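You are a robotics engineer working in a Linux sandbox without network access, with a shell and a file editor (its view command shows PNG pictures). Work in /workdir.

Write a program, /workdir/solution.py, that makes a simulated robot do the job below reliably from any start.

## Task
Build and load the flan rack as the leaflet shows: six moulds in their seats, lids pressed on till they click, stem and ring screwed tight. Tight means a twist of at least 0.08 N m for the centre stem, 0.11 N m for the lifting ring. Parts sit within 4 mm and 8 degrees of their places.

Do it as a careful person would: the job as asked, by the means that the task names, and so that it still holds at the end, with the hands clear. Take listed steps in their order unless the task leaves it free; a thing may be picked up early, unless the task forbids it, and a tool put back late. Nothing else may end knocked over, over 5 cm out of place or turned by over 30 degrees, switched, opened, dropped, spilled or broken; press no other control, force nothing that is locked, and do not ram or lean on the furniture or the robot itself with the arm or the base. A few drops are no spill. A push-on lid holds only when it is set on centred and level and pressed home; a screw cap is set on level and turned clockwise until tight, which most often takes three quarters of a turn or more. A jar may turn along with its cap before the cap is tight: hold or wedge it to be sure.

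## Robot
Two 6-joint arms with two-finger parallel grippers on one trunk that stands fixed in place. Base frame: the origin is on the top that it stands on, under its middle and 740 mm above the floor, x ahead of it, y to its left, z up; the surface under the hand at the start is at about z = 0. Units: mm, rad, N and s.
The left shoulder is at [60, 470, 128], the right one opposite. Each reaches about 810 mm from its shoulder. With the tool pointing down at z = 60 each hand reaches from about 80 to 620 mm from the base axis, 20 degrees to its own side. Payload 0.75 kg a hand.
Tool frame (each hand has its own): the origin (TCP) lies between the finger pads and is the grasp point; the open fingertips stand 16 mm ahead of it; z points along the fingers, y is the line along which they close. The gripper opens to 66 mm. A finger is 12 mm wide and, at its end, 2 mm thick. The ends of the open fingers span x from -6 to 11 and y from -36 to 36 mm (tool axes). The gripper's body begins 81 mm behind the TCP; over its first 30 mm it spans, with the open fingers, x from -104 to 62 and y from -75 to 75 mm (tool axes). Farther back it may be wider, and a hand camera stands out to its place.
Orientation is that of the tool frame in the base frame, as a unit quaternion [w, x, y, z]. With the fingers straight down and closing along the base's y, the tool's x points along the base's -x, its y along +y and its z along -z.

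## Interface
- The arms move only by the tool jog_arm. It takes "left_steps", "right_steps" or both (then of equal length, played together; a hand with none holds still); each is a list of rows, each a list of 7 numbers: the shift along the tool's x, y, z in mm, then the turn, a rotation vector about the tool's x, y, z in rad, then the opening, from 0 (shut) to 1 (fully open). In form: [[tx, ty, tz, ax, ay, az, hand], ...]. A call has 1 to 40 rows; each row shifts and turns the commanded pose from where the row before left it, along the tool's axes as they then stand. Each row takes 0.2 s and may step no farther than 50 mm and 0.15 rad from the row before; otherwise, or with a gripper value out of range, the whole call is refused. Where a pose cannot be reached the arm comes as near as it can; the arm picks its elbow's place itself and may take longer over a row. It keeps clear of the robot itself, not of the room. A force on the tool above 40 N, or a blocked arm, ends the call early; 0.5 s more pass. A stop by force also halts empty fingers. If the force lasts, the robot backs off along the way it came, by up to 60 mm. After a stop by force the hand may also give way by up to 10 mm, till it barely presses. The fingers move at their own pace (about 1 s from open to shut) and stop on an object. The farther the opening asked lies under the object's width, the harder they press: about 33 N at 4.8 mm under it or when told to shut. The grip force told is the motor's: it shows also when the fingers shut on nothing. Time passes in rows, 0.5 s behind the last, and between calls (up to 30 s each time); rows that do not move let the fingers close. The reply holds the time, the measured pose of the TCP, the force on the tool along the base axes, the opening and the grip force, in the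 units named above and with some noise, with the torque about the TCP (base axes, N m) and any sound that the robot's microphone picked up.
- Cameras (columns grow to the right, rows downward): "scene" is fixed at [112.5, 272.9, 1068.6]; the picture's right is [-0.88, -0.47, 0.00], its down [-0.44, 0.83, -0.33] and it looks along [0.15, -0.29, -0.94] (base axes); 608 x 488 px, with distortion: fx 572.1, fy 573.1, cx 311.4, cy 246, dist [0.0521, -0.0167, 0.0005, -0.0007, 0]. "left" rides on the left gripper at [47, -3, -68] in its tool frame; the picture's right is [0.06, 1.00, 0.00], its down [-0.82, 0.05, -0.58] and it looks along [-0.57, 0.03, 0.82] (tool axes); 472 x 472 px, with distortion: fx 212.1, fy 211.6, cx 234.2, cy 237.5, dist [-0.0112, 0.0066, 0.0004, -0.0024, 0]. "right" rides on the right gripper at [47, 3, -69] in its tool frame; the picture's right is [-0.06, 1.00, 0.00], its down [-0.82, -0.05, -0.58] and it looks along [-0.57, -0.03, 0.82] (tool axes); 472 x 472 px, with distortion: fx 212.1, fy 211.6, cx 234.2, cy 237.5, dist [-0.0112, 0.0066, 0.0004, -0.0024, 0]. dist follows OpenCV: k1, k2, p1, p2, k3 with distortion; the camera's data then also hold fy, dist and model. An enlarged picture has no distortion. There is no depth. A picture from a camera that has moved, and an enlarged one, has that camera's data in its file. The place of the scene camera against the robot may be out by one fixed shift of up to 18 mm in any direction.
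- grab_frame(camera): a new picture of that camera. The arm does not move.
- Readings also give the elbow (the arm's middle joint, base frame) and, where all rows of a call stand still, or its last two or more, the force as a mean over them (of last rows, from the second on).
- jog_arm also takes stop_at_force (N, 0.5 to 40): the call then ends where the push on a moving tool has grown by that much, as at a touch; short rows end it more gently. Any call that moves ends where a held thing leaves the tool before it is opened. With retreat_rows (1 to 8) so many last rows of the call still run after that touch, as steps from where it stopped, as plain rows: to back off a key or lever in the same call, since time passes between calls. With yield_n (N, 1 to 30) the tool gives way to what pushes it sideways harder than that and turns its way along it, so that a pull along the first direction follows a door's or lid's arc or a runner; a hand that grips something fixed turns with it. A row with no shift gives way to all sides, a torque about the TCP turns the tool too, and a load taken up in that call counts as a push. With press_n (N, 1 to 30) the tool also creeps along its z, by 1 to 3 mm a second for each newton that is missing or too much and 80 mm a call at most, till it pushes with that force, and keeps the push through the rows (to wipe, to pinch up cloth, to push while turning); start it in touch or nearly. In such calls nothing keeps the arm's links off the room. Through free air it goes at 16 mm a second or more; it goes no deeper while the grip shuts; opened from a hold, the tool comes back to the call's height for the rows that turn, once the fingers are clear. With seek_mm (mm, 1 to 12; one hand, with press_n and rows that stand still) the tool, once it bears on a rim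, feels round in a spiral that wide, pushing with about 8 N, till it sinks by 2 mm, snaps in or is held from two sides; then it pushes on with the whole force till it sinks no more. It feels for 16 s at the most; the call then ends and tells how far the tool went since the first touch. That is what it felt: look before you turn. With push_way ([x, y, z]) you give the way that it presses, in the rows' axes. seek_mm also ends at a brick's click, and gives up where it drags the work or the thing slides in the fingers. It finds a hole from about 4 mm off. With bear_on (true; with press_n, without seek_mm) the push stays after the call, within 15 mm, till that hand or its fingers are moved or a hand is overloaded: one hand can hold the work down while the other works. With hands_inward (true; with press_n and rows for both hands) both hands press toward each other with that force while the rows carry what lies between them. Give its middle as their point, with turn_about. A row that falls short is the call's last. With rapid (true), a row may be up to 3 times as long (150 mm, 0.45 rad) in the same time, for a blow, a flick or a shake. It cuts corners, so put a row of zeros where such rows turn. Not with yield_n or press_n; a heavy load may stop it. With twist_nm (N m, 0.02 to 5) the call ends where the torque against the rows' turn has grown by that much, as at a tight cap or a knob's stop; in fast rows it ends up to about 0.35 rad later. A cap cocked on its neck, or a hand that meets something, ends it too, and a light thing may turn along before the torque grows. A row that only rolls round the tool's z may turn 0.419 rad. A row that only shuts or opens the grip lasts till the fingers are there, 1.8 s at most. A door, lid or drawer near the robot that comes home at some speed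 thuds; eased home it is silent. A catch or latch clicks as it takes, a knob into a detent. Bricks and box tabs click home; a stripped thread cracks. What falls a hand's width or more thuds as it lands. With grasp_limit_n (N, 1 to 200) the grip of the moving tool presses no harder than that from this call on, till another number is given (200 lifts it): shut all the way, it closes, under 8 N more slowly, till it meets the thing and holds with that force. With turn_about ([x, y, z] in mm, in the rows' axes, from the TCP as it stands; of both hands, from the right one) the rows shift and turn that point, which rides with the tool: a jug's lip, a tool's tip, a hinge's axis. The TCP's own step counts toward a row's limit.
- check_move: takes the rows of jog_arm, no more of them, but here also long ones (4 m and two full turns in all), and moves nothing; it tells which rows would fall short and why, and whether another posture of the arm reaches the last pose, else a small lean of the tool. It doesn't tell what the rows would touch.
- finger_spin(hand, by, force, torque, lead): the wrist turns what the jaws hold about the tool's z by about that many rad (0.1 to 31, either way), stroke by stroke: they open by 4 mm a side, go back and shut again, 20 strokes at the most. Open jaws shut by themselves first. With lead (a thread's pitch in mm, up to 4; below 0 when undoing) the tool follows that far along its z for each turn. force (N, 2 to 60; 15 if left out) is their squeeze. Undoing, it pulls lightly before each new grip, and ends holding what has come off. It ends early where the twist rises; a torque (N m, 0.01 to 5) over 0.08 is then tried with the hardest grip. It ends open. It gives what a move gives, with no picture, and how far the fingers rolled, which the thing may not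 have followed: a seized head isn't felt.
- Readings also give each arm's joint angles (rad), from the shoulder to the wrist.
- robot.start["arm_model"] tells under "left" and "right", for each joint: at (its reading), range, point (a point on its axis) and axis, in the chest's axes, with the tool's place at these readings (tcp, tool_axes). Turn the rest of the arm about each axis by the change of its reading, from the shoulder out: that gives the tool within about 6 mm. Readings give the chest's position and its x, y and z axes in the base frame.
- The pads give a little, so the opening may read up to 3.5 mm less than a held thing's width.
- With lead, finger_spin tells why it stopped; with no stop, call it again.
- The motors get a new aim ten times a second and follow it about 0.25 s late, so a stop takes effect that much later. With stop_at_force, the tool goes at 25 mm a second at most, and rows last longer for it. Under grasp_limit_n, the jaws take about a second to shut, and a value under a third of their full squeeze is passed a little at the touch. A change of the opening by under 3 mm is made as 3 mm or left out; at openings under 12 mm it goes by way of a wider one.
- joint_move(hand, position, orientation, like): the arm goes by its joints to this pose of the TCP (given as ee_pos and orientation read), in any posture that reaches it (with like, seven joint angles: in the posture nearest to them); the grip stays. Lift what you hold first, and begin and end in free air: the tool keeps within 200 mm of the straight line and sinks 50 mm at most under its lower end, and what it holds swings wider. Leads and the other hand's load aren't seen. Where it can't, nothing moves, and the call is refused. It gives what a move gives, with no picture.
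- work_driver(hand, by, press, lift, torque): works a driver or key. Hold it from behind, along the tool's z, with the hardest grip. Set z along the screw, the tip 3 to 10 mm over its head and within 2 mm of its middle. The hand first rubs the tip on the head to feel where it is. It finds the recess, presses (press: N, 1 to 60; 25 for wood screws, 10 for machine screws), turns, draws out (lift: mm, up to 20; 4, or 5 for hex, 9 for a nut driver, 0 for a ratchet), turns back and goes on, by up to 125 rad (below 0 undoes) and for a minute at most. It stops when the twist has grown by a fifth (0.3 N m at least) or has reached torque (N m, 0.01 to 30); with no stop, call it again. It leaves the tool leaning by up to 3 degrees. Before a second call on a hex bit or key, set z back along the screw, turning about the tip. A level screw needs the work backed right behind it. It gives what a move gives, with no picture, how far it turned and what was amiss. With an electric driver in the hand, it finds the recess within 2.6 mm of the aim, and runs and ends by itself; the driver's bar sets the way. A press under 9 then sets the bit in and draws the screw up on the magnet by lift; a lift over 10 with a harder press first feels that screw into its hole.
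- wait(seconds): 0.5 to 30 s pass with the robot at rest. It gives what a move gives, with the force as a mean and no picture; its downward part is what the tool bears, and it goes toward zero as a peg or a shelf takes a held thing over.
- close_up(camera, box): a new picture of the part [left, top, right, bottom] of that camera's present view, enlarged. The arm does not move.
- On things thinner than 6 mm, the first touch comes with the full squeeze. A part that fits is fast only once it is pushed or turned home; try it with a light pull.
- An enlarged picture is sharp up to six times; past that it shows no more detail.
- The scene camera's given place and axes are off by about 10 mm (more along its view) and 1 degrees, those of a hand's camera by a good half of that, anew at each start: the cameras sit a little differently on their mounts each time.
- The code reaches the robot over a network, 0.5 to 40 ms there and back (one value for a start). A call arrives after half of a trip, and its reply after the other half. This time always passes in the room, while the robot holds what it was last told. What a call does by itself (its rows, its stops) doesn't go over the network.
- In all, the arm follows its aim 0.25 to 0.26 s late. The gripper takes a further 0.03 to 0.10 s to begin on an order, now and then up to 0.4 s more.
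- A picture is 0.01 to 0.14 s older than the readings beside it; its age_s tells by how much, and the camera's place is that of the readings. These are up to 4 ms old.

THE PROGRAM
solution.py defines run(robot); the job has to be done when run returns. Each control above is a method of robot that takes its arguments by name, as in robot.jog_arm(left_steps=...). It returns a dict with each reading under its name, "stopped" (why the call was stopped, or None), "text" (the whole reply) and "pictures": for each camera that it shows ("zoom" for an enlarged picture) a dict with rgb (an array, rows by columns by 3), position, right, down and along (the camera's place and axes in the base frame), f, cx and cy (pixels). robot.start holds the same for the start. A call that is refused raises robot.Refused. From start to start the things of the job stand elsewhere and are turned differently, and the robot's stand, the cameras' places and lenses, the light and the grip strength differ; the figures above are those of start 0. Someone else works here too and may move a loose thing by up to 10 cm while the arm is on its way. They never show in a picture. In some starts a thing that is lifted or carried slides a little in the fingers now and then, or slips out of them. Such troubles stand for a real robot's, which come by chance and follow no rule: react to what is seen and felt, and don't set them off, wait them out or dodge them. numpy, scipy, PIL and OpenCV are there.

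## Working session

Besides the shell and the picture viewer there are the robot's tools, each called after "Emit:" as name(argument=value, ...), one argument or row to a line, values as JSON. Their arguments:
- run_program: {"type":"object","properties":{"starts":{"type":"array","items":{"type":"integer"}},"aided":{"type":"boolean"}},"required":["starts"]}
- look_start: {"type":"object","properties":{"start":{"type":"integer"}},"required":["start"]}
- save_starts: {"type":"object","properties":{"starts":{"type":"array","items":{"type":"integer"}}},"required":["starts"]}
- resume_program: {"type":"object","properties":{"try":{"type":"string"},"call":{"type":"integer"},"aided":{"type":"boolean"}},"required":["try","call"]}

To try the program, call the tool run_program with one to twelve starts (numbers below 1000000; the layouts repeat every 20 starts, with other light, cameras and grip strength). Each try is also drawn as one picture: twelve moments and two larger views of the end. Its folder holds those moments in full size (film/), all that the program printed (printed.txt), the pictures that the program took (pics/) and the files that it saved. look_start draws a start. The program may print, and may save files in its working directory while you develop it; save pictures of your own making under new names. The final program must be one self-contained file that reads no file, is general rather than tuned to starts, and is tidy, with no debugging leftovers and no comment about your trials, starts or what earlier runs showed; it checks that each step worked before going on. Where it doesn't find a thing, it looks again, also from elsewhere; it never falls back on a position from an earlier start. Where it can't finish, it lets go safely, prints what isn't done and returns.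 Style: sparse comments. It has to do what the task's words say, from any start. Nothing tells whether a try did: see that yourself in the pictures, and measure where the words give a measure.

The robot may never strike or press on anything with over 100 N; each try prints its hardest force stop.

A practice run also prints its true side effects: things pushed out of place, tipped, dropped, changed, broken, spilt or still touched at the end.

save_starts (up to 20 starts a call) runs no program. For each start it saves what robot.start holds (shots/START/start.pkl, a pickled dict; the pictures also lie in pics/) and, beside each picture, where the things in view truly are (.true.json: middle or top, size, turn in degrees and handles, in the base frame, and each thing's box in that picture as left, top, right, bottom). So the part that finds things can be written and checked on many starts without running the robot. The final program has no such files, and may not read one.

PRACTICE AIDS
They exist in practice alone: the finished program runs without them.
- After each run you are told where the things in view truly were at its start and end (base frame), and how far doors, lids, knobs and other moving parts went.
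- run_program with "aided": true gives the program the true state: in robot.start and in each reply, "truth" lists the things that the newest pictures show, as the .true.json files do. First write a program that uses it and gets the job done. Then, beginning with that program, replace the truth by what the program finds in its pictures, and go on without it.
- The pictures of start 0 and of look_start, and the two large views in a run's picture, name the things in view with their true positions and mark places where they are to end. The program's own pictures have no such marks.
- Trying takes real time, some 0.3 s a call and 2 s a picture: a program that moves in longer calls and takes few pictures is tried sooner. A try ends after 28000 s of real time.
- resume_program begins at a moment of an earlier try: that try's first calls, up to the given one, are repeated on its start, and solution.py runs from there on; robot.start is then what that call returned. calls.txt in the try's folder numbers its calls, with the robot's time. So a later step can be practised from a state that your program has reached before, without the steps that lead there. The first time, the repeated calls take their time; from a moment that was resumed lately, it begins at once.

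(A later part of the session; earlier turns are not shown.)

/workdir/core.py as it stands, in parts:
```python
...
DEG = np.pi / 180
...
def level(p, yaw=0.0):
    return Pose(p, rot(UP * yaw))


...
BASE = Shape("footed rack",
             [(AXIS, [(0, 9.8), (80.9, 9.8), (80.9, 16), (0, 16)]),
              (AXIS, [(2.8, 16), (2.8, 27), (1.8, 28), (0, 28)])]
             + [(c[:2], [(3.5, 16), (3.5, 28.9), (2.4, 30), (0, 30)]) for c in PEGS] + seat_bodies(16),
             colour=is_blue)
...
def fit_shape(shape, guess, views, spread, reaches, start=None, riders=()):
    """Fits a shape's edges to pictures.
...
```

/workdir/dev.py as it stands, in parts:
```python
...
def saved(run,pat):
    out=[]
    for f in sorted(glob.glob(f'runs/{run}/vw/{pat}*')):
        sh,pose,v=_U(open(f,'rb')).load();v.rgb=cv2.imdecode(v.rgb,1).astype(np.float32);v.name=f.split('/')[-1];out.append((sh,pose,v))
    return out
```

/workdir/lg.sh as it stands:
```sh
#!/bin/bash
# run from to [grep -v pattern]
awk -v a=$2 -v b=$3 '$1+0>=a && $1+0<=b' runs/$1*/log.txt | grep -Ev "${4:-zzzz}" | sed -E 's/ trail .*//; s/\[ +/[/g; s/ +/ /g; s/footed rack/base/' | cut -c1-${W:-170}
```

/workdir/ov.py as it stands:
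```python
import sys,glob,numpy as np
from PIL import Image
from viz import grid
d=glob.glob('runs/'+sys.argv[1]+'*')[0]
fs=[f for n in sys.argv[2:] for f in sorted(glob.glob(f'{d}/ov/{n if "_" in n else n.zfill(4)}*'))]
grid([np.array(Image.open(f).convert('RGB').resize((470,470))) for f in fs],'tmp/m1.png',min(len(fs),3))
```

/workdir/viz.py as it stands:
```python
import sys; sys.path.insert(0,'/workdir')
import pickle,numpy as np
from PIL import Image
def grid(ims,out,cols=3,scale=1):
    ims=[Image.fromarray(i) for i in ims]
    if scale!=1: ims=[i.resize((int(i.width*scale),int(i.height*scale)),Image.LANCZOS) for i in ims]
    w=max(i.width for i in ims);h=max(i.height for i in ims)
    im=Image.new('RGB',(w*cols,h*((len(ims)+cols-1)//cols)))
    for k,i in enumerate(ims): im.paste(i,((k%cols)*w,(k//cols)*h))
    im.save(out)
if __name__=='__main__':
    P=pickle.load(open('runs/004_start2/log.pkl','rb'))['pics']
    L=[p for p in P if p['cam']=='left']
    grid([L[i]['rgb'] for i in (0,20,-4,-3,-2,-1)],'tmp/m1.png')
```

```bash
cd /workdir; ./lg.sh 024_start7 262 392 'lift|travel|lower|sink|held|offset|jog_arm' | cut -c1-130; ls runs/024_start7/ov | sed -n '/^03[4-6]/p' | tr '\n' ' '
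```

```text
 262 refit base 0.37/368 [215.1 -0.6 0.6] t0.3 y-180 moved [-0.2 -0.3 0.3] [-0.2 -0.2 0.1]
 262 refit mould 0.54/430 [191.9 39.8 17.2] t0.5 y45 moved [0.5 -0.3 0.8] [-0.2 -0.2 0.0]
 262 seated mould [-0.5 0.3 0.8] 0.2808875991843641
 262 refit mould 0.48/427 [191.9 39.7 16.6] t0.4 y45 moved [0.0 -0.1 0.2] [-0.1 -0.1 0.0]
 263 CHECKPOINT moulds t=449
 266 refit lid 0.57/245 [313.5 -337.2 8.1] t0.1 y0 moved [0.2 1.0 1.1] [-0.1 -0.7 -0.0]
 268 refit lid 0.53/229 [313.5 -337.3 7.9] t0.2 y0 moved [-0.1 -0.2 -0.2] [0.0 0.1 0.0]
 272 yaw 285.0 15.489275176899644
 275 refit base 0.50/200 [215.2 -1.0 -0.0] t0.3 y-180 moved [0.0 -0.4 -0.6] [0.5 -0.1 -0.2]
 278 refit base 0.51/209 [215.3 -0.6 0.2] t0.4 y-180 moved [0.2 0.4 0.2] [0.1 -0.0 0.0]
 290 refit base 0.38/444 [215.9 -1.0 -0.7] t0.7 y179 moved [0.6 -0.3 -0.9] [-0.8 -0.2 -1.0]
 290 refit lid 0.52/222 [192.3 41.5 53.0] t0.1 y-30 moved [-0.9 1.3 2.7] [0.7 0.5 0.0]
 290 seated lid [0.2 1.5 2.7] 0.8450664740911814
 292 refit lid 0.56/244 [408.3 -319.2 8.7] t0.2 y-0 moved [1.2 0.8 1.2] [-0.8 1.0 0.0]
 294 refit lid 0.54/228 [408.3 -319.1 8.5] t0.3 y-0 moved [0.1 0.0 -0.2] [0.1 0.0 0.0]
 298 yaw 330.0 11.625161534086907
 301 refit base 0.35/254 [216.2 -0.9 -1.9] t0.8 y179 moved [0.2 0.1 -1.2] [0.0 -0.2 0.1]
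 304 refit base WEAK 0.32/234 [215.3 -0.5 -0.9] t0.6 y180 moved [-0.9 0.4 1.1] [0.3 0.1 0.7]
 316 refit base 0.35/417 [215.2 -0.9 -0.7] t0.2 y180 moved [-0.1 -0.4 0.2] [-0.0 0.6 0.1]
 316 refit lid 0.52/186 [261.9 1.0 52.8] t0.6 y60 moved [-0.8 0.8 1.8] [0.5 0.4 -0.0]
 316 seated lid [0.8 0.8 1.8] 0.6720358437849351
 318 refit lid 0.53/244 [331.5 -425.0 8.3] t0.1 y-0 moved [2.2 0.9 0.1] [-0.6 -1.0 -0.0]
 320 refit lid 0.52/226 [331.8 -425.1 8.0] t0.2 y-0 moved [0.3 -0.1 -0.3] [0.1 -0.1 0.0]
 324 yaw 75.0 13.843108443947203
 327 refit base 0.40/314 [214.8 -1.1 -1.7] t0.4 y179 moved [-0.4 -0.1 -1.0] [0.5 0.3 -0.7]
 330 refit base 0.40/290 [214.9 -1.2 -1.7] t0.6 y179 moved [0.1 -0.1 -0.0] [0.0 0.2 0.3]
 342 refit base 0.35/603 [215.2 -1.5 0.4] t0.8 y180 moved [0.3 -0.3 2.1] [-0.2 -1.3 0.0]
 342 refit lid 0.56/227 [190.8 -41.4 52.1] t0.0 y135 moved [-0.1 -0.0 0.4] [-0.3 0.8 -0.0]
 342 seated lid [-0.1 0.1 0.4] 0.9116075149064649
 343 CHECKPOINT lids t=572
 346 refit pillar 0.57/169 [289.7 236.3 8.1] t0.1 y0 moved [-0.4 -0.2 -0.2] [-0.0 0.2 0.0]
 348 refit pillar 0.59/168 [289.7 236.5 7.9] t0.1 y0 moved [0.0 0.2 -0.2] [0.0 0.1 0.0]
 352 yaw 195.0 1.2344898106328346
 355 refit base 0.40/438 [216.1 -0.6 -0.6] t2.0 y180 moved [0.9 0.9 -1.0] [-0.7 -1.1 0.1]
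 358 refit base 0.37/407 [216.5 -1.0 -1.5] t2.0 y180 moved [0.4 -0.4 -0.8] [-0.1 0.0 0.2]
 364 STUCK pillar [0.1 2.0 4.9]
 368 refit base 0.38/367 [215.4 0.3 0.8] t1.8 y-180 moved [-1.1 1.3 2.2] [1.0 0.1 0.4]
 379 refit base 0.35/597 [215.3 -0.3 -1.1] t1.0 y-179 moved [-0.1 -0.6 -1.9] [-0.1 0.8 0.5]
 379 refit pillar 0.52/167 [144.8 -0.8 17.0] t0.3 y15 moved [-1.3 0.4 3.3] [-0.3 0.7 0.0]
 379 seated pillar [1.2 -0.4 3.4] 0.7564758844448574
 381 refit pillar 0.49/171 [379.6 230.6 9.1] t0.5 y0 moved [-0.1 -0.3 1.1] [-0.3 -0.6 -0.0]
 383 refit pillar 0.55/168 [379.7 230.6 8.8] t0.4 y0 moved [0.1 -0.0 -0.3] [0.0 0.1 0.0]
 387 yaw 225.0 9.092885800336099
 390 refit base 0.43/387 [213.9 -0.2 -1.4] t1.0 y179 moved [-1.4 0.1 -0.3] [0.8 1.3 -1.7]
0342_fit_footed.jpg 0342_fit_lid.jpg 0346_fit_pillar.jpg 0348_fit_pillar.jpg 0352_held_pillar.jpg 0354_held_pillar.jpg 0355_fit_footed.jpg 0357_held_pillar.jpg 0358_fit_footed.jpg 0367_held_pillar.jpg 0368_fit_footed.jpg 
```

```bash
cd /workdir; python3 ov.py 024_start7 0342_fit_footed 0358_fit 0368_fit 0379_fit_footed 0390_fit 0304_fit
```

```text
(no output)
```

View /workdir/tmp/m1.png

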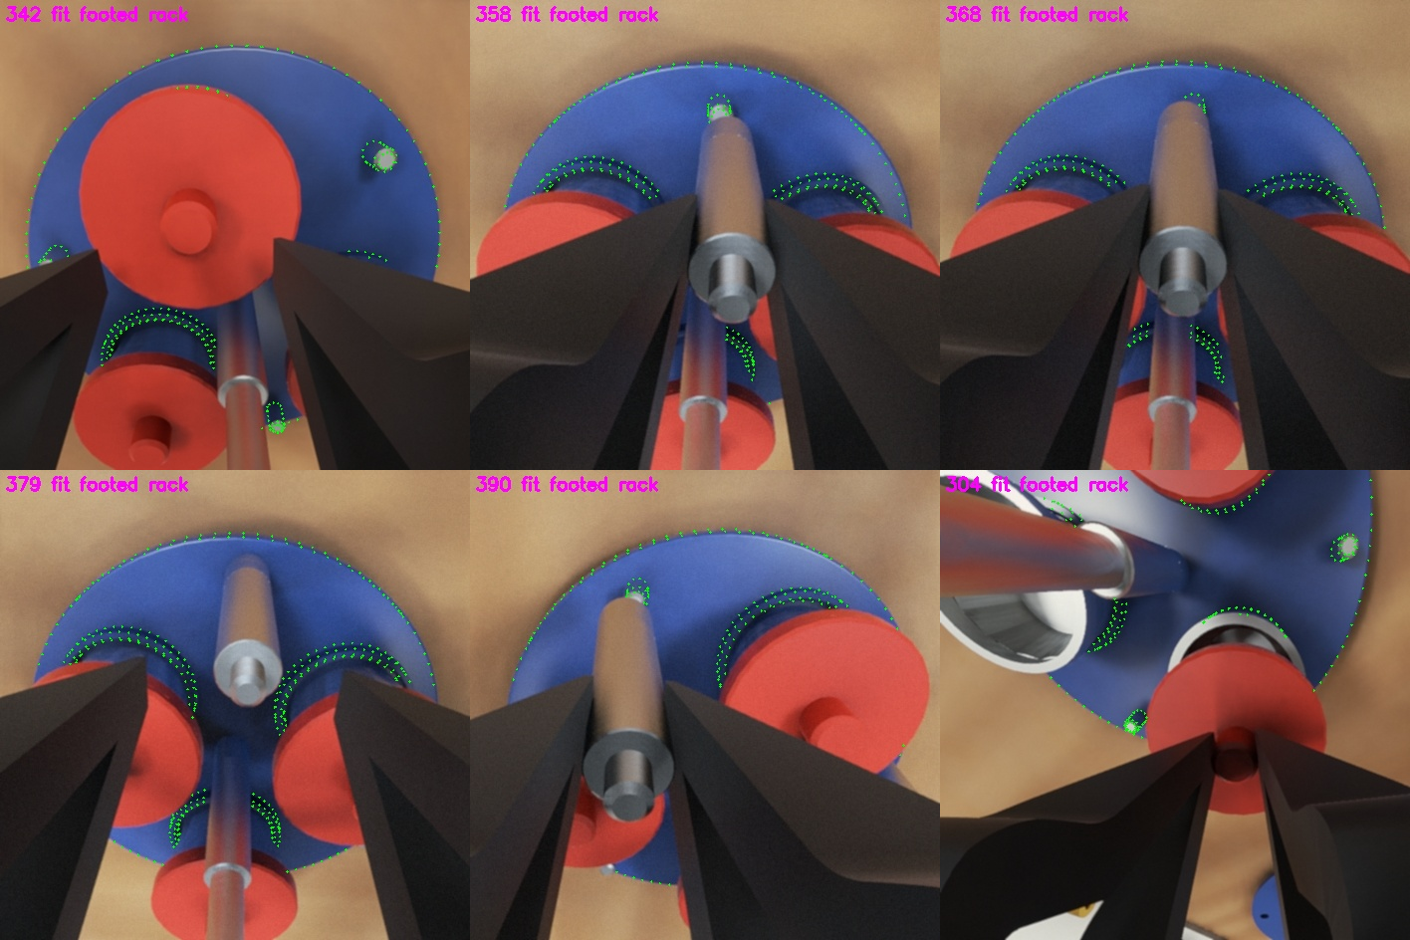

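```bash
cd /workdir; cat > tmp/basefit.py <<'E'
from dev import *
import sys
np.set_printoptions(precision=1,suppress=True,linewidth=220,floatmode='fixed')
run,a,b=sys.argv[1],int(sys.argv[2]),int(sys.argv[3]);pat=sys.argv[4] if len(sys.argv)>4 else 'footed'
for sh,pose,v in saved(run,'*fit_'+pat):
    n=int(v.name[:4])
    if not a<=n<=b: continue
    g=level([*pose.p[:2],0 if sh is BASE else 84],pose.yaw);o=[]
    for sp in ([2.5,2.5,1.5,.012,.012,.025],[2.5,2.5,.05,.0005,.0005,.025]):
        f=fit_shape(sh,g,[v],sp,(10,6,3,2));o.append(f'{f.score:.2f}/{f.count} {f.pose.p} t{f.pose.tilt/DEG:.1f} y{f.pose.yaw/DEG%120:.1f}')
    print(n,' | '.join(o),'cam',v.pose.p.round(0).astype(int))
E
python3 -m tmp.basefit 024_start7 200 500 | sed -E 's/\[ +/[/g; s/ +/ /g'
```

```text
212 0.43/276 [214.2 -0.2 0.5] t0.3 y60.2 | 0.40/275 [214.3 -0.1 0.0] t0.0 y60.0 cam [167 -89 146]
215 0.44/316 [214.4 -0.4 0.2] t0.4 y60.1 | 0.41/315 [214.3 -0.4 0.0] t0.0 y60.0 cam [169 -90 133]
221 0.39/575 [214.4 -0.1 0.6] t0.4 y60.1 | 0.33/572 [214.6 0.1 0.1] t0.0 y60.4 cam [161 -92 135]
233 0.46/313 [215.0 -0.6 0.4] t0.4 y60.2 | 0.42/314 [214.8 -0.6 0.0] t0.0 y60.2 cam [312 20 148]
236 0.44/259 [214.8 -0.7 0.5] t0.5 y60.2 | 0.39/260 [214.7 -0.8 0.0] t0.0 y60.2 cam [313 19 136]
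242 0.43/425 [214.8 -1.0 0.3] t0.4 y60.1 | 0.41/427 [214.6 -1.1 0.0] t0.0 y60.3 cam [317 16 140]
253 0.45/262 [215.1 -0.3 0.5] t0.1 y60.1 | 0.41/264 [215.2 -0.3 0.0] t0.0 y60.2 cam [171 94 146]
256 0.46/252 [215.3 -0.3 0.3] t0.1 y60.1 | 0.45/255 [215.3 -0.3 0.0] t0.0 y60.2 cam [176 92 136]
262 0.37/368 [215.1 -0.6 0.6] t0.3 y60.2 | 0.36/367 [215.1 -0.6 0.0] t0.0 y60.2 cam [172 93 139]
275 0.50/200 [215.1 -1.0 -0.0] t0.3 y60.0 | 0.49/201 [215.1 -1.0 -0.0] t0.0 y60.0 cam [174 75 186]
278 0.51/209 [215.3 -0.7 0.2] t0.3 y60.0 | 0.49/208 [215.3 -0.7 -0.0] t0.0 y60.1 cam [174 71 165]
290 0.50/232 [215.4 -0.8 0.4] t0.6 y60.1 | 0.46/232 [215.3 -0.9 0.0] t0.0 y60.0 cam [169 74 175]
301 0.31/195 [215.5 -0.9 -0.6] t0.6 y59.1 | 0.31/195 [215.1 -0.6 -0.0] t0.0 y59.9 cam [239 27 182]
304 0.32/203 [215.1 -0.5 -0.4] t0.1 y59.9 | 0.31/203 [215.1 -0.6 -0.0] t0.0 y59.9 cam [239 27 168]
316 0.33/169 [215.2 -1.0 -0.3] t0.2 y59.9 | 0.32/170 [215.1 -1.0 -0.0] t0.0 y59.9 cam [232 28 170]
327 0.47/208 [215.1 -1.1 -0.4] t0.5 y59.6 | 0.43/203 [215.0 -1.2 -0.0] t0.0 y59.9 cam [161 -66 178]
330 0.49/195 [215.2 -1.3 -0.2] t0.6 y59.7 | 0.45/193 [215.1 -1.3 -0.0] t0.0 y60.0 cam [161 -68 168]
342 0.43/250 [215.1 -1.2 -0.3] t0.6 y59.8 | 0.41/248 [214.9 -1.3 -0.0] t0.0 y59.9 cam [159 -61 173]
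355 0.46/269 [214.7 0.3 0.8] t0.5 y60.2 | 0.44/270 [214.6 0.3 0.0] t0.0 y60.2 cam [104 -8 192]
358 0.45/265 [215.0 0.1 0.6] t0.6 y60.2 | 0.44/267 [214.8 0.1 0.0] t0.0 y60.2 cam [105 -4 168]
368 0.45/246 [214.7 0.0 0.6] t0.5 y60.2 | 0.43/242 [214.7 0.1 0.0] t0.0 y60.2 cam [104 -6 168]
379 0.41/352 [214.4 -0.0 0.4] t0.2 y60.2 | 0.40/354 [214.5 0.0 0.0] t0.0 y60.2 cam [101 -5 172]
390 0.45/182 [214.0 -0.7 0.4] t0.2 y60.1 | 0.44/181 [214.0 -0.6 0.0] t0.0 y60.1 cam [253 -104 190]
393 0.49/172 [214.2 -0.6 0.3] t0.4 y60.1 | 0.47/173 [213.9 -0.4 0.0] t0.0 y60.1 cam [257 -105 157]
404 0.48/170 [213.9 -0.7 0.2] t0.2 y60.0 | 0.47/172 [213.8 -0.7 0.0] t0.0 y59.9 cam [250 -102 175]
415 0.47/178 [214.2 -0.8 0.3] t0.2 y60.1 | 0.46/178 [214.1 -0.7 0.0] t0.0 y60.0 cam [252 -102 175]
423 0.46/161 [213.9 -0.7 0.3] t0.3 y60.1 | 0.44/159 [213.8 -0.6 0.0] t0.0 y59.9 cam [252 -107 178]
432 0.45/183 [213.9 -0.9 0.2] t0.1 y59.9 | 0.44/183 [213.9 -0.9 0.0] t0.0 y59.8 cam [252 -102 179]
439 0.47/162 [214.1 -0.8 0.3] t0.3 y60.1 | 0.47/160 [214.0 -0.7 0.0] t0.0 y60.0 cam [250 -106 173]
451 0.36/195 [215.1 -0.9 -0.2] t0.5 y60.2 | 0.34/194 [215.0 -0.9 -0.0] t0.0 y60.2 cam [241 12 232]
454 0.43/167 [213.8 -0.8 0.6] t0.2 y60.1 | 0.43/167 [213.7 -0.8 0.0] t0.0 y60.1 cam [250 -101 160]
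457 0.44/165 [213.9 -0.6 -0.7] t0.4 y59.3 | 0.44/162 [214.1 -0.7 0.0] t0.0 y59.8 cam [248 -96 161]
467 0.45/165 [214.0 -0.9 -0.3] t0.4 y59.4 | 0.43/167 [214.2 -1.1 -0.0] t0.0 y59.5 cam [247 -96 182]
476 0.40/265 [213.8 -1.1 0.5] t0.2 y60.2 | 0.38/265 [213.8 -0.9 0.0] t0.0 y60.2 cam [246 -98 176]
488 0.37/140 [215.4 -1.2 -0.5] t0.4 y60.2 | 0.35/136 [215.3 -1.3 -0.0] t0.0 y60.3 cam [254 17 175]
491 0.40/108 [215.5 -0.8 -0.5] t0.3 y60.5 | 0.37/107 [215.4 -0.9 -0.0] t0.0 y60.2 cam [256 15 171]
498 0.42/92 [215.2 -1.1 -0.4] t0.4 y60.3 | 0.36/102 [215.7 -1.6 -0.0] t0.0 y59.6 cam [254 20 176]
```

```bash
cd /workdir; sed -i 's/\[2.5,2.5,.05,.0005,.0005,.025\]/[2.5,2.5,.15,.0015,.0015,.025]/' tmp/basefit.py; python3 -m tmp.basefit 024_start7 525 1200 upper | sed -E 's/\[ +/[/g; s/ +/ /g' | awk 'NR%2==0 || NR>22' | head -60
```

```text
541 0.57/574 [215.0 -1.3 84.1] t0.3 y59.1 | 0.57/573 [215.0 -1.3 84.0] t0.0 y59.1 cam [229 -44 284]
556 0.53/669 [214.9 -1.9 83.8] t0.2 y59.2 | 0.52/668 [214.9 -1.9 83.9] t0.1 y59.2 cam [224 -49 247]
572 0.52/292 [216.1 -1.1 84.7] t0.3 y59.4 | 0.51/291 [215.9 -1.1 84.1] t0.0 y59.4 cam [283 -25 232]
584 0.47/544 [214.8 -1.7 83.5] t0.1 y59.3 | 0.46/543 [214.9 -1.7 83.8] t0.0 y59.2 cam [192 -31 238]
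606 0.47/579 [214.9 -1.9 83.5] t0.2 y59.4 | 0.46/577 [214.9 -2.0 83.8] t0.0 y59.3 cam [209 -47 241]
627 0.47/573 [215.0 -1.9 83.5] t0.2 y59.5 | 0.46/572 [215.0 -1.9 83.8] t0.0 y59.5 cam [210 -45 239]
648 0.47/575 [215.3 -1.6 83.4] t0.3 y59.4 | 0.46/582 [215.4 -1.6 83.8] t0.0 y59.4 cam [209 -46 240]
668 0.48/577 [215.2 -1.9 83.5] t0.2 y59.5 | 0.47/577 [215.2 -1.9 83.8] t0.0 y59.5 cam [209 -46 237]
704 0.57/276 [215.2 -0.1 84.5] t0.2 y59.3 | 0.55/277 [215.3 -0.1 84.4] t0.1 y59.3 cam [154 99 207]
714 0.47/557 [214.9 -0.3 84.4] t0.2 y59.3 | 0.46/557 [215.0 -0.3 84.3] t0.1 y59.3 cam [159 89 214]
728 0.50/268 [214.0 0.2 84.1] t0.4 y59.3 | 0.46/267 [213.9 0.0 84.2] t0.2 y59.3 cam [128 -73 190]
735 0.45/448 [214.2 -0.0 84.2] t0.4 y59.3 | 0.43/447 [214.1 -0.0 84.2] t0.1 y59.3 cam [131 -56 218]
746 0.53/167 [214.7 -1.0 84.1] t0.2 y59.5 | 0.52/168 [214.7 -1.0 84.0] t0.0 y59.6 cam [319 31 203]
749 0.52/171 [214.7 -0.8 84.0] t0.3 y59.5 | 0.52/172 [214.6 -0.8 84.0] t0.0 y59.5 cam [322 29 201]
759 0.44/378 [214.5 -1.1 84.4] t0.2 y59.3 | 0.43/378 [214.5 -1.2 84.1] t0.0 y59.3 cam [308 33 219]
772 0.43/273 [215.4 -1.5 84.2] t0.2 y59.0 | 0.43/273 [215.3 -1.5 84.0] t0.0 y59.1 cam [307 -52 245]
775 0.47/200 [215.4 -1.6 84.2] t0.1 y59.1 | 0.47/200 [215.3 -1.6 84.1] t0.0 y59.1 cam [313 -56 222]
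793 0.42/325 [215.0 -1.3 84.0] t0.1 y59.5 | 0.41/325 [215.0 -1.3 84.0] t0.0 y59.5 cam [296 -59 241]
804 0.40/101 [215.4 -1.5 83.6] t0.1 y59.3 | 0.37/106 [215.5 -1.6 84.0] t0.0 y59.3 cam [210 -7 245]
807 0.33/121 [215.5 -1.7 83.7] t0.1 y59.4 | 0.33/121 [215.5 -1.8 84.0] t0.0 y59.5 cam [208 -8 232]
816 0.44/120 [215.1 -1.7 83.5] t0.6 y59.3 | 0.38/109 [215.6 -1.9 84.0] t0.0 y59.7 cam [210 -14 230]
838 0.41/107 [215.1 -1.1 83.6] t0.3 y58.9 | 0.40/101 [215.4 -1.5 84.0] t0.0 y58.6 cam [202 -18 226]
850 0.50/103 [215.0 -1.3 83.3] t0.3 y58.6 | 0.42/103 [215.4 -1.6 83.9] t0.0 y58.8 cam [203 -31 203]
862 0.33/125 [213.2 -2.8 85.4] t0.4 y58.9 | 0.34/119 [212.1 -2.4 84.0] t0.0 y60.1 cam [195 -32 204]
874 0.28/114 [210.3 -2.8 85.7] t0.2 y58.2 | 0.24/119 [209.2 -2.2 84.0] t0.0 y58.7 cam [193 -32 204]
888 0.33/110 [209.6 -1.3 83.6] t0.6 y58.0 | 0.29/106 [209.6 -1.2 84.0] t0.0 y58.0 cam [202 -25 291]
891 0.29/97 [209.7 -1.3 82.9] t0.5 y60.2 | 0.27/93 [209.9 -2.6 84.0] t0.0 y59.4 cam [187 -20 223]
894 0.42/130 [209.7 -2.4 83.6] t0.2 y61.8 | 0.39/131 [210.0 -2.3 83.9] t0.0 y62.3 cam [172 -25 198]
907 0.12/142 [209.3 -2.7 83.9] t0.1 y61.6 | 0.12/142 [209.3 -2.7 84.0] t0.0 y61.6 cam [181 -39 196]
919 0.07/292 [209.5 -0.1 84.1] t0.2 y60.1 | 0.07/294 [213.8 -2.6 84.0] t0.0 y62.1 cam [182 -93 290]
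920 0.45/215 [210.3 -13.4 82.6] t0.0 y63.0 | 0.39/218 [210.6 -13.9 83.9] t0.0 y63.1 cam [182 -92 290]
934 0.39/114 [210.6 -13.3 83.3] t0.2 y62.9 | 0.38/119 [210.6 -13.6 83.9] t0.0 y63.2 cam [187 -15 234]
937 0.35/121 [210.9 -14.0 83.7] t0.0 y63.1 | 0.35/122 [211.0 -14.1 84.0] t0.0 y63.1 cam [191 -16 218]
951 0.38/151 [210.6 -13.6 83.3] t0.3 y62.8 | 0.36/147 [210.8 -13.7 83.9] t0.0 y63.0 cam [191 -31 227]
962 0.41/152 [210.4 -13.6 83.4] t0.2 y62.8 | 0.39/152 [210.5 -13.7 83.9] t0.0 y62.9 cam [181 -35 228]
973 0.38/152 [210.4 -13.7 83.4] t0.3 y62.8 | 0.34/153 [210.6 -13.8 83.9] t0.0 y63.0 cam [181 -35 219]
982 0.38/150 [210.4 -13.7 83.5] t0.3 y62.7 | 0.36/150 [210.6 -13.7 83.9] t0.0 y63.0 cam [179 -34 219]
991 0.39/173 [210.5 -13.7 83.5] t0.2 y62.8 | 0.37/173 [210.5 -13.8 83.9] t0.0 y62.8 cam [175 -37 215]
1007 0.41/362 [210.3 -13.3 83.2] t0.1 y63.0 | 0.38/359 [210.5 -13.6 83.9] t0.0 y63.0 cam [180 -104 290]
1018 0.32/106 [210.6 -12.1 82.5] t0.6 y60.5 | 0.35/131 [210.8 -13.7 84.0] t0.0 y62.9 cam [186 -17 237]
1021 0.36/125 [210.7 -13.9 83.5] t0.1 y63.1 | 0.34/127 [210.7 -14.0 83.9] t0.0 y63.0 cam [189 -16 218]
1030 0.38/139 [210.5 -13.5 83.5] t0.3 y62.8 | 0.35/139 [210.7 -13.7 83.9] t0.0 y62.9 cam [190 -32 233]
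1039 0.39/140 [210.3 -13.7 83.2] t0.3 y62.9 | 0.35/138 [210.7 -13.7 84.0] t0.0 y63.4 cam [179 -35 221]
1048 0.39/174 [210.4 -13.8 83.2] t0.2 y62.8 | 0.35/171 [210.4 -13.8 83.9] t0.0 y63.1 cam [179 -39 219]
1058 0.37/136 [210.7 -13.7 83.2] t0.3 y62.9 | 0.34/136 [211.1 -13.6 84.0] t0.0 y63.6 cam [178 -34 217]
1070 0.43/146 [210.3 -13.8 83.3] t0.2 y62.9 | 0.39/147 [210.0 -14.1 84.0] t0.0 y62.8 cam [164 -36 207]
1091 0.43/355 [210.6 -13.7 83.1] t0.1 y63.0 | 0.39/357 [210.7 -14.0 83.8] t0.0 y63.1 cam [183 -107 286]
1102 0.33/118 [210.7 -13.6 83.1] t0.3 y60.2 | 0.37/135 [210.9 -14.3 83.9] t0.0 y63.2 cam [196 -14 233]
1105 0.31/150 [210.5 -13.3 82.9] t0.5 y62.3 | 0.37/126 [211.0 -14.5 84.0] t0.0 y62.4 cam [198 -15 224]
1123 0.47/134 [210.5 -14.4 83.3] t0.2 y62.5 | 0.42/133 [210.5 -14.5 83.9] t0.0 y62.7 cam [208 -41 238]
1134 0.44/143 [211.2 -13.6 82.8] t0.4 y63.3 | 0.40/152 [210.5 -14.2 84.0] t0.0 y62.8 cam [192 -137 236]
1137 0.41/170 [210.5 -14.1 83.6] t0.6 y63.0 | 0.37/170 [210.0 -14.5 84.0] t0.0 y63.0 cam [193 -132 227]
1150 0.39/297 [210.8 -14.0 82.7] t0.3 y63.0 | 0.31/304 [210.5 -14.4 83.9] t0.0 y62.8 cam [208 -121 233]
```

```bash
cd /workdir; ./lg.sh 024_start1 520 560 'sink|jog_arm' | cut -c1-150 | head -40; tail -25 runs/024_start1/log.txt | cut -c1-150
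```

```text
 522 lift left [0.3 0.1 30.0] miss [-0.5 0.2 1.3]
 523 refit base 0.39/600 [210.4 -14.1 1.0] t0.4 y64 moved [-0.6 -1.3 3.3] [-0.3 -0.8 0.0]
 523 refit pillar 0.67/164 [141.7 -19.0 17.5] t0.2 y-40 moved [-0.1 0.3 0.0] [-0.0 -0.2 -0.0]
 523 seated pillar [0.3 0.2 0.0] 0.22094395571939515
 524 travel left [401.5 216.3 122.6] t179.6 y14 miss [-1.2 -3.2 3.4] room 23 t=846
 525 refit pillar 0.57/172 [400.2 214.3 8.6] t0.3 y-0 moved [0.1 -0.4 -2.0] [0.1 0.2 0.0]
 526 lower left [401.8 215.7 99.6] miss [0.1 -2.5 6.0] [-1.0 -0.1 -0.1]
 527 refit pillar 0.57/168 [400.5 214.2 8.5] t0.2 y-0 moved [0.3 -0.1 -0.0] [-0.1 0.1 0.0]
 528 lower left [402.2 215.7 75.6] miss [-0.2 -1.0 -1.1] [-0.2 0.1 0.2]
 530 lift left [0.0 0.0 34.0] miss [-0.2 -0.7 -1.3]
 531 held pillar 0.69/126 pad [1.5 0.3 7.7] axis [0.1 -0.5] moved [0.4 0.8 -0.1] [-0.5 0.0 0.0] open 12.5
 531 yaw 0.0 inf
 531 TROUBLE Trouble("the left arm can't get there")
 533 lift left [0.0 0.0 70.0] miss [-1.1 0.4 -0.2]
 534 travel left [262.2 28.9 194.2] t172.0 y37 miss [-2.6 1.4 -4.2] room 30 t=862
 535 refit base 0.37/553 [210.7 -13.1 -0.0] t0.7 y65 moved [0.3 1.0 -1.0] [0.2 0.2 0.2]
 535 yaw 0.0 inf
 535 TROUBLE Trouble("the left arm can't get there")
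 537 lift left [0.0 0.0 45.5] miss [1.1 0.6 -6.9]
 538 travel left [401.6 214.9 109.3] t179.6 y-109 miss [0.0 -3.8 -4.1] room 30 t=870
 539 lower left [401.6 214.9 91.3] miss [-1.0 1.7 -1.1] [0.1 0.2 0.0]
 540 lower left [401.6 214.9 76.3] miss [0.4 -0.7 1.9] [-0.2 -0.3 0.2]
 545 lift left [0.0 0.0 60.0] miss [-0.8 -0.2 -0.5]
 546 travel left [198.4 36.5 189.7] t164.0 y-73 miss [-0.0 3.3 -3.6] room 30 t=886
 547 refit base 0.41/838 [210.9 -13.4 0.8] t1.3 y64 moved [0.2 -0.3 0.9] [1.0 0.1 -0.2]
 548 travel left [403.0 211.4 120.5] t179.7 y-3 miss [-3.3 -1.4 0.2] room 20 t=890
 549 refit pillar 0.66/170 [401.7 213.2 8.2] t0.3 y0 moved [0.6 0.7 -0.3] [0.3 0.1 0.0]
 550 lower left [403.6 211.7 99.2] miss [0.2 -0.1 0.4] [-0.3 0.1 0.0]
 551 refit pillar 0.60/168 [401.2 212.9 8.4] t0.3 y0 moved [-0.5 -0.4 0.2] [0.0 0.1 0.0]
 552 lower left [403.2 211.3 75.4] miss [0.2 0.9 0.8] [0.2 -0.1 -0.2]
 554 lift left [0.0 0.0 34.0] miss [0.2 -0.1 -1.5]
 555 held pillar 0.66/127 pad [2.0 0.3 9.9] axis [0.1 -0.3] moved [-0.5 0.5 -0.1] [-0.3 -0.1 -0.2] open 12.6
 555 yaw 0.0 inf
 555 TROUBLE Trouble("the left arm can't get there")
 557 lift left [0.0 0.0 70.0] miss [-0.5 0.3 -2.5]
 558 travel left [402.7 211.4 111.4] t179.9 y-71 miss [0.1 -1.7 0.9] room 30 t=904
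 559 lower left [402.7 211.4 93.4] miss [-0.1 0.4 -0.9] [0.2 -0.2 -0.1]
 560 lower left [402.7 211.4 78.4] miss [0.4 -0.4 0.1] [0.2 0.2 0.1]
 520 held pillar 0.60/125 pad [2.0 0.7 8.3] axis [0.2 -0.5] moved [0.0 -0.1 -0.0] [0.1 -0.0 0.1] open 12.4
 521 refit base 0.47/347 [198.2 -11.1 -0.0] t0.6 y59 moved [-0.9 0.8 -1.1] [0.3 0.2 0.1]
    f();save(job,n)
    ~^^
  File "/workdir/core.py", line 1605, in fit_pillars
    self.fit(PILLAR, self.base, peg + 16 * UP)
    ~~~~~~~~^^^^^^^^^^^^^^^^^^^^^^^^^^^^^^^^^^
  File "/workdir/core.py", line 1585, in fit
    return self.persist(arm, self.install, shape, support, seat)
           ~~~~~~~~~~~~^^^^^^^^^^^^^^^^^^^^^^^^^^^^^^^^^^^^^^^^^
  File "/workdir/core.py", line 1524, in persist
    return step(self.use(arm), *args)
  File "/workdir/core.py", line 1580, in install
    self.place(arm, support, Pose(seat))
    ~~~~~~~~~~^^^^^^^^^^^^^^^^^^^^^^^^^^
  File "/workdir/core.py", line 1301, in place
    self.travel(arm, tool(first + 32) + outward)
    ~~~~~~~~~~~^^^^^^^^^^^^^^^^^^^^^^^^^^^^^^^^^
  File "/workdir/harness.py", line 37, in g
    r=f(s,*a,**k)
  File "/workdir/core.py", line 1009, in travel
    arm.move(best)
    ~~~~~~~~^^^^^^
  File "/workdir/core.py", line 830, in move
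    raise Trouble(f"the {self.side} arm can't get there")
core.Trouble: the left arm can't get there
```

```bash
cd /workdir; ./lg.sh 024_start18 322 400 'lower|lift|sink|travel' | cut -c1-165 | head -60; ls runs/024_start18/film | head -20
```

```text
 322 held lid 0.66/178 pad [2.6 0.9 10.0] axis [0.5 -0.2] moved [0.3 0.9 0.7] [-0.2 -0.4 -0.1] open 12.6
 322 yaw 345.0 13.689803224567324
 324 held lid 0.61/177 pad [2.6 0.9 9.9] axis [0.3 -0.0] moved [0.1 0.0 -0.0] [0.2 0.2 -0.2] open 12.6
 325 refit base 0.50/301 [216.3 -0.6 2.1] t0.5 y60 moved [-0.0 -0.3 0.4] [0.2 -1.2 -0.1]
 327 held lid 0.61/177 pad [2.6 0.9 9.9] axis [0.3 0.1] moved [0.0 -0.0 -0.0] [0.1 -0.0 -0.2] open 12.6
 328 refit base 0.52/316 [216.0 -0.2 2.3] t0.6 y60 moved [-0.3 0.4 0.2] [-0.1 0.0 0.0]
 330 offset 1 [0.5 -0.4 8.7] [0.0 0.0 -0.0]
 341 STUCK lid [5.6 -2.5 0.1]
 344 held lid SLID 0.56/188 pad [3.2 0.9 7.7] axis [-10.8 0.6] moved [3.7 -0.2 -2.5] [0.7 11.2 2.2] open 12.6
 345 refit base 0.52/304 [216.2 -0.1 2.2] t0.5 y60 moved [0.2 0.1 -0.1] [0.1 -0.0 -0.0]
 348 offset 2 [0.6 -0.3 9.4] [0.0 0.0 -0.0]
 352 STUCK lid [2.0 -1.3 4.3]
 355 held lid 0.55/193 pad [3.2 1.0 7.8] axis [-12.8 0.2] moved [0.5 0.1 -0.0] [-0.4 2.0 0.1] open 12.6
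 356 refit base 0.49/321 [215.9 -0.4 1.7] t0.4 y60 moved [-0.2 -0.2 -0.5] [0.3 0.1 -0.1]
 357 offset 0 [-0.4 -0.5 8.4] [-1.2 -1.1 0.0]
 362 > jog_arm {} [208.9, -43.8, 76.5] [-3.2, -8.2, 21.1] [-0.56, 0.28, -0.06] 12.6 heard: snap
 366 refit base 0.39/736 [215.8 -0.9 1.8] t0.3 y62 moved [-0.1 -0.5 0.1] [0.2 0.3 1.2]
 366 refit lid 0.59/245 [192.7 -41.8 53.5] t0.2 y61 moved [-0.2 -0.2 0.4] [-0.3 0.3 0.0]
 366 seated lid [-0.3 0.1 0.4] 0.48082446297914705
 368 refit lid 0.63/248 [468.6 -290.2 10.1] t0.3 y0 moved [-2.0 -0.7 2.7] [-0.4 1.6 0.0]
 370 refit lid 0.58/234 [468.5 -290.2 9.7] t0.4 y0 moved [-0.1 0.1 -0.4] [-0.0 0.2 0.0]
 374 held lid 0.68/176 pad [1.7 0.9 9.6] axis [0.4 -0.0] moved [0.3 0.9 0.9] [-0.0 -0.1 -0.1] open 12.6
 374 yaw 0.0 15.97019295391216
 376 held lid 0.59/178 pad [1.8 0.9 9.6] axis [0.3 -0.0] moved [0.1 0.0 -0.1] [0.0 0.1 0.1] open 12.6
 377 refit base 0.51/319 [216.3 -0.5 0.1] t0.7 y61 moved [0.5 0.4 -1.7] [-0.1 0.8 -0.9]
 379 held lid 0.57/178 pad [1.8 0.9 9.6] axis [0.3 -0.0] moved [-0.0 0.0 0.0] [0.0 0.0 0.1] open 12.6
 380 refit base 0.49/329 [216.0 -0.3 0.4] t0.6 y61 moved [-0.3 0.2 0.3] [0.2 -0.3 -0.0]
 382 offset 1 [0.6 0.4 9.3] [0.0 -0.0 -0.0]
 388 > jog_arm {} [209.5, 34.9, 78.2] [-0.8, 2.3, 16.7] [-0.23, 0.14, -0.06] 12.6 heard: snap
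 392 refit base 0.38/655 [217.0 -0.4 -0.1] t1.0 y61 moved [1.0 -0.0 -0.5] [-1.4 -0.1 0.4]
 392 refit lid 0.58/229 [192.9 41.3 53.5] t0.4 y-43 moved [-1.2 1.1 2.6] [1.2 -0.1 -0.0]
 392 seated lid [-1.6 -0.1 2.6] 1.2006801248879493
 393 CHECKPOINT lids t=623
 396 refit pillar 0.56/170 [278.3 238.9 7.8] t0.2 y0 moved [-0.4 -0.2 1.8] [0.2 0.3 -0.0]
 398 refit pillar 0.55/168 [277.9 238.8 7.6] t0.5 y0 moved [-0.4 -0.0 -0.1] [0.0 0.3 0.0]
00_0s.png
01_36s.png
02_74s.png
03_117s.png
04_164s.png
05_247s.png
06_323s.png
07_453s.png
08_628s.png
09_776s.png
10_911s.png
11_1024s.png
```

View /workdir/runs/024_start18/film.png

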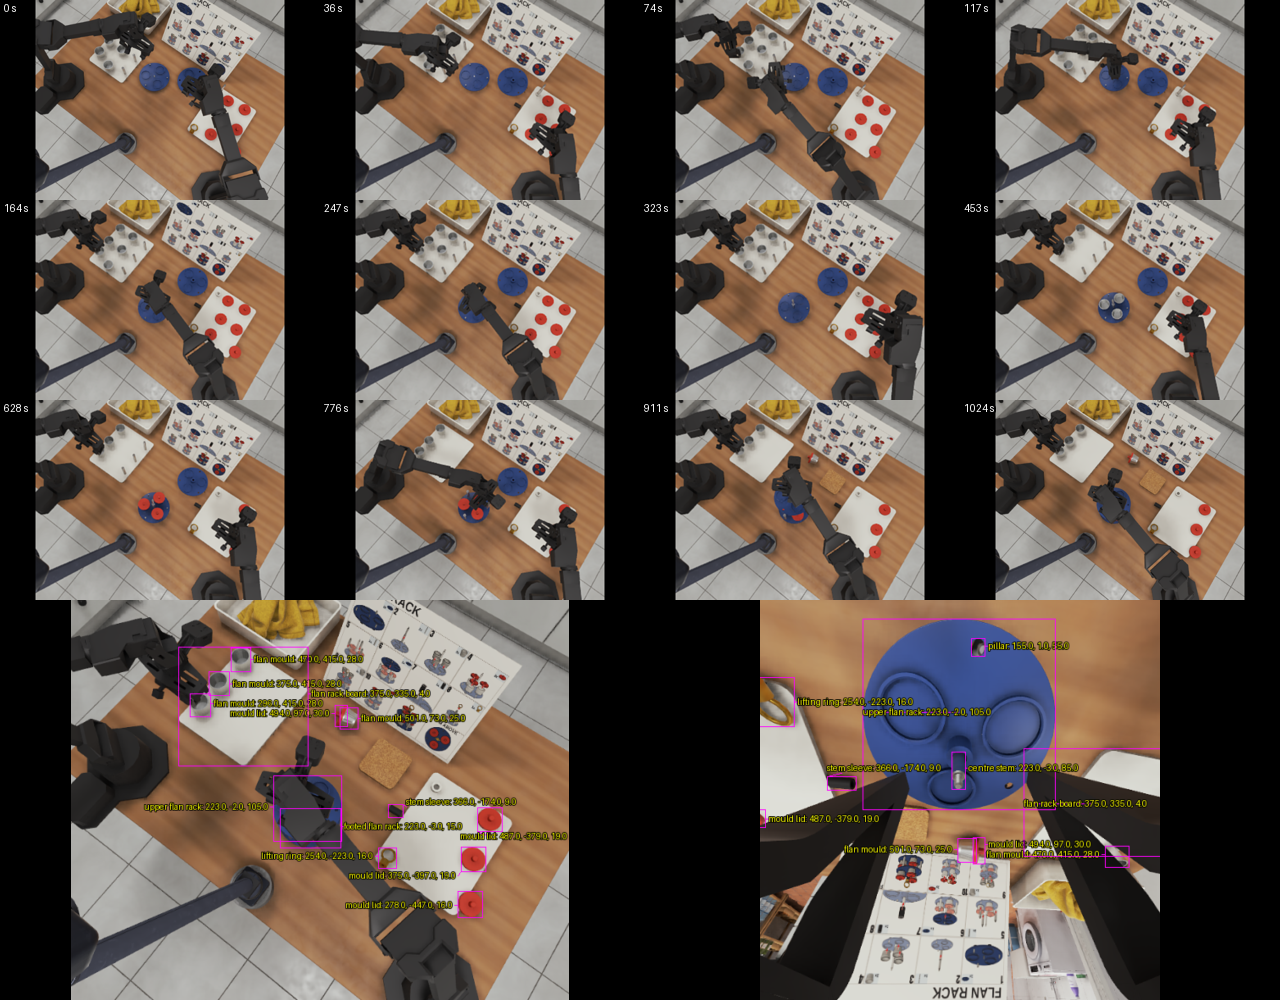

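```bash
cd /workdir; W=250 ./lg.sh 024_start18 496 592 'lower|sink' | head -70
```

```text
 496 held pillar SLID 0.41/133 pad [0.5 0.4 8.3] axis [-19.9 0.6] moved [4.3 0.2 -1.7] [-1.5 4.8 -4.3] open 12.6
 497 refit base 0.41/304 [217.7 0.2 0.4] t0.4 y62 moved [0.2 0.0 -0.1] [0.3 -0.2 -0.0]
 498 offset 0 [-0.7 0.3 18.9] [-0.3 2.0 0.0]
 504 lift left [0.6 5.5 29.5] miss [-1.3 -2.0 1.7]
 505 refit base 0.42/289 [217.9 0.9 0.5] t0.3 y61 moved [0.2 0.7 0.1] [-0.0 0.1 -0.2]
 505 refit pillar 0.44/105 [251.7 -58.5 16.8] t1.0 y31 moved [-2.0 -0.4 0.2] [0.8 -0.1 -0.1]
 505 seated pillar [-1.3 1.5 0.2] 0.8283569854113401
 506 CHECKPOINT pillars t=787
 507 travel left [240.0 340.0 215.0] t180.0 y0 miss [0.5 -1.2 -1.1] room 30 t=792
 508 travel right [203.3 -41.2 184.6] t164.0 y71 miss [0.2 -6.6 -0.3] room 30 t=796
 509 refit base 0.44/885 [216.6 0.5 2.9] t0.8 y62 moved [-1.3 -0.4 2.4] [0.6 0.3 0.3]
 510 travel right [454.0 -80.1 79.7] t179.8 y-126 miss [-3.0 3.1 1.8] room 30 t=800
 511 refit upper rack 0.68/740 [453.0 -82.7 8.3] t0.2 y0 moved [0.9 -0.9 -0.9] [0.0 -0.1 0.1]
 513 refit upper rack 0.67/690 [452.9 -83.0 8.3] t0.2 y0 moved [-0.2 -0.3 0.1] [-0.0 0.0 -0.0]
 516 lift right [0.0 0.0 34.0] miss [-0.6 -2.2 -11.5]
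 517 held upper rack 0.64/538 pad [3.0 0.9 8.2] axis [0.8 0.2] moved [0.9 0.8 0.1] [0.2 -0.3 0.2] open 21.2
 517 yaw 239.99999999999997 5.062102113533809
 518 > jog_arm {} [333.4, -39.1, 205.0] [1.7, 2.2, 2.3] [-0.09, 0.07, 0.02] 0.0 heard: thud | stopped in row 12 (right hand): the held thing left the tool; the commanded pose is now the measured one
 518 TROUBLE Trouble('the right arm was stopped: stopped in row 12 (right hand): the held thing left the tool; the commanded pose is now the measured one')
 521 lift right [0.0 0.0 28.4] miss [1.1 -0.7 -5.8]
 522 travel right [202.2 -41.8 187.0] t164.0 y72 miss [2.5 0.3 -3.2] room 30 t=819
 523 refit base 0.45/855 [216.6 0.3 3.1] t0.7 y62 moved [0.0 -0.1 0.2] [-0.0 0.0 -0.0]
 524 travel right [110.0 -190.0 215.0] t180.0 y0 miss [2.7 0.8 0.1] room 30 t=823
 527 travel right [250.0 -170.0 215.0] t180.0 y0 miss [-2.1 -2.5 0.5] room 30 t=825
 530 travel right [350.0 -130.0 215.0] t158.0 y0 miss [-3.3 -1.6 -0.7] room 30 t=827
 533 travel right [370.0 -360.0 215.0] t158.0 y0 miss [0.9 1.6 -1.3] room 30 t=829
 536 travel right [240.0 -390.0 215.0] t180.0 y0 miss [2.2 -0.1 -0.5] room 30 t=831
 539 travel right [250.7 -450.5 190.0] t172.0 y6 miss [1.5 0.0 -1.5] room 30 t=838
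 540 refit lid 0.57/263 [268.8 -447.9 10.9] t11.2 y-0 moved [-2.3 -0.5 5.2] [3.6 -0.4 -0.1]
 541 travel right [233.6 -241.0 190.8] t172.0 y53 miss [-1.5 -5.6 -1.8] room 30 t=842
 542 refit ring 0.46/220 [220.9 -226.9 24.4] t103.2 y96 moved [-0.4 -1.4 1.6] [-3.6 0.2 2.6]
 542 survey right 
 543 travel right [209.8 -19.2 191.7] t172.0 y72 miss [0.8 -3.8 -0.4] room 26 t=845
 544 refit base 0.48/771 [216.5 -0.3 3.1] t0.2 y62 moved [-0.1 -0.6 -0.1] [-0.8 0.2 0.0]
 545 travel right [360.7 -44.1 77.2] t176.2 y-62 miss [-0.1 3.6 6.5] room 30 t=850
 546 refit upper rack 0.69/691 [362.0 -46.6 5.9] t3.7 y94 moved [0.7 -0.3 -0.8] [0.1 0.2 0.1]
 548 refit upper rack 0.67/601 [361.7 -46.5 5.9] t3.7 y94 moved [-0.3 0.0 -0.0] [0.0 0.0 0.0]
 551 > jog_arm {} [374.4, -46.7, 62.2] [-1.2, -1.9, -0.4] [-0.01, -0.02, -0.01] 0.0 stopped in row 6 (right hand): the held thing left the tool; the commanded pose is now the measured one
 551 TROUBLE Trouble('the right arm was stopped: stopped in row 6 (right hand): the held thing left the tool; the commanded pose is now the measured one')
 554 lift right [0.0 0.0 70.0] miss [0.0 -0.9 -3.7]
 555 travel right [202.1 -42.4 187.1] t164.0 y72 miss [2.9 0.7 -4.9] room 30 t=865
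 556 refit base 0.42/861 [216.3 -0.9 2.5] t0.6 y61 moved [-0.2 -0.6 -0.6] [0.4 0.2 -0.6]
 557 travel right [110.0 -190.0 215.0] t180.0 y0 miss [1.3 0.9 -0.5] room 30 t=868
 560 travel right [250.0 -170.0 215.0] t180.0 y0 miss [-3.3 -1.4 -0.9] room 30 t=870
 563 travel right [350.0 -130.0 215.0] t158.0 y0 miss [-3.6 -1.2 -1.1] room 30 t=873
 566 travel right [370.0 -360.0 215.0] t158.0 y0 miss [-0.5 1.4 -2.6] room 30 t=875
 569 travel right [240.0 -390.0 215.0] t180.0 y0 miss [0.7 0.3 -0.6] room 30 t=877
 572 travel right [341.7 -189.3 187.2] t172.0 y45 miss [-2.6 -4.6 0.5] room 30 t=886
 573 refit sleeve 0.57/160 [355.1 -161.3 19.6] t97.7 y7 moved [-0.4 -3.2 6.5] [9.3 -0.1 2.4]
 574 travel right [233.6 -241.3 190.8] t172.0 y53 miss [2.0 0.6 0.3] room 30 t=888
 575 refit ring 0.48/220 [221.5 -226.2 22.5] t102.7 y97 moved [0.1 0.3 -0.3] [-0.8 0.1 -0.1]
 575 survey right 
 576 travel right [209.6 -20.4 191.1] t172.0 y72 miss [0.9 -3.7 1.1] room 26 t=891
 577 refit base 0.44/784 [216.1 -1.1 2.1] t0.5 y61 moved [-0.2 -0.2 -0.3] [-0.2 0.0 0.0]
 578 travel right [360.0 -47.3 77.5] t176.4 y-65 miss [-2.0 3.9 8.3] room 30 t=895
 579 refit upper rack 0.68/706 [361.3 -49.8 6.3] t3.7 y94 moved [0.8 -0.3 -0.7] [0.2 -0.0 0.1]
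 581 refit upper rack 0.66/602 [361.3 -50.1 6.1] t3.6 y94 moved [0.0 -0.3 -0.2] [-0.0 0.0 -0.0]
 584 lift right [0.0 0.0 34.0] miss [-2.1 -4.6 -19.4]
 585 held upper rack 0.65/480 pad [2.6 0.9 10.1] axis [0.4 0.8] moved [0.6 0.7 0.4] [0.8 -0.5 0.4] open 20.8
 585 yaw 0.0 5.280295081265794
 586 travel right [220.8 -1.2 213.7] t178.6 y-86 miss [1.3 -0.9 1.9] room 30 t=911
 587 held upper rack SLID 0.69/496 pad [2.8 0.9 16.1] axis [0.2 -0.2] moved [0.2 0.3 6.0] [-1.0 0.3 -0.0] open 20.8
 589 held upper rack 0.68/496 pad [2.8 0.9 16.0] axis [0.2 -0.2] moved [-0.0 0.0 -0.0] [0.0 -0.0 -0.0] open 20.8
```

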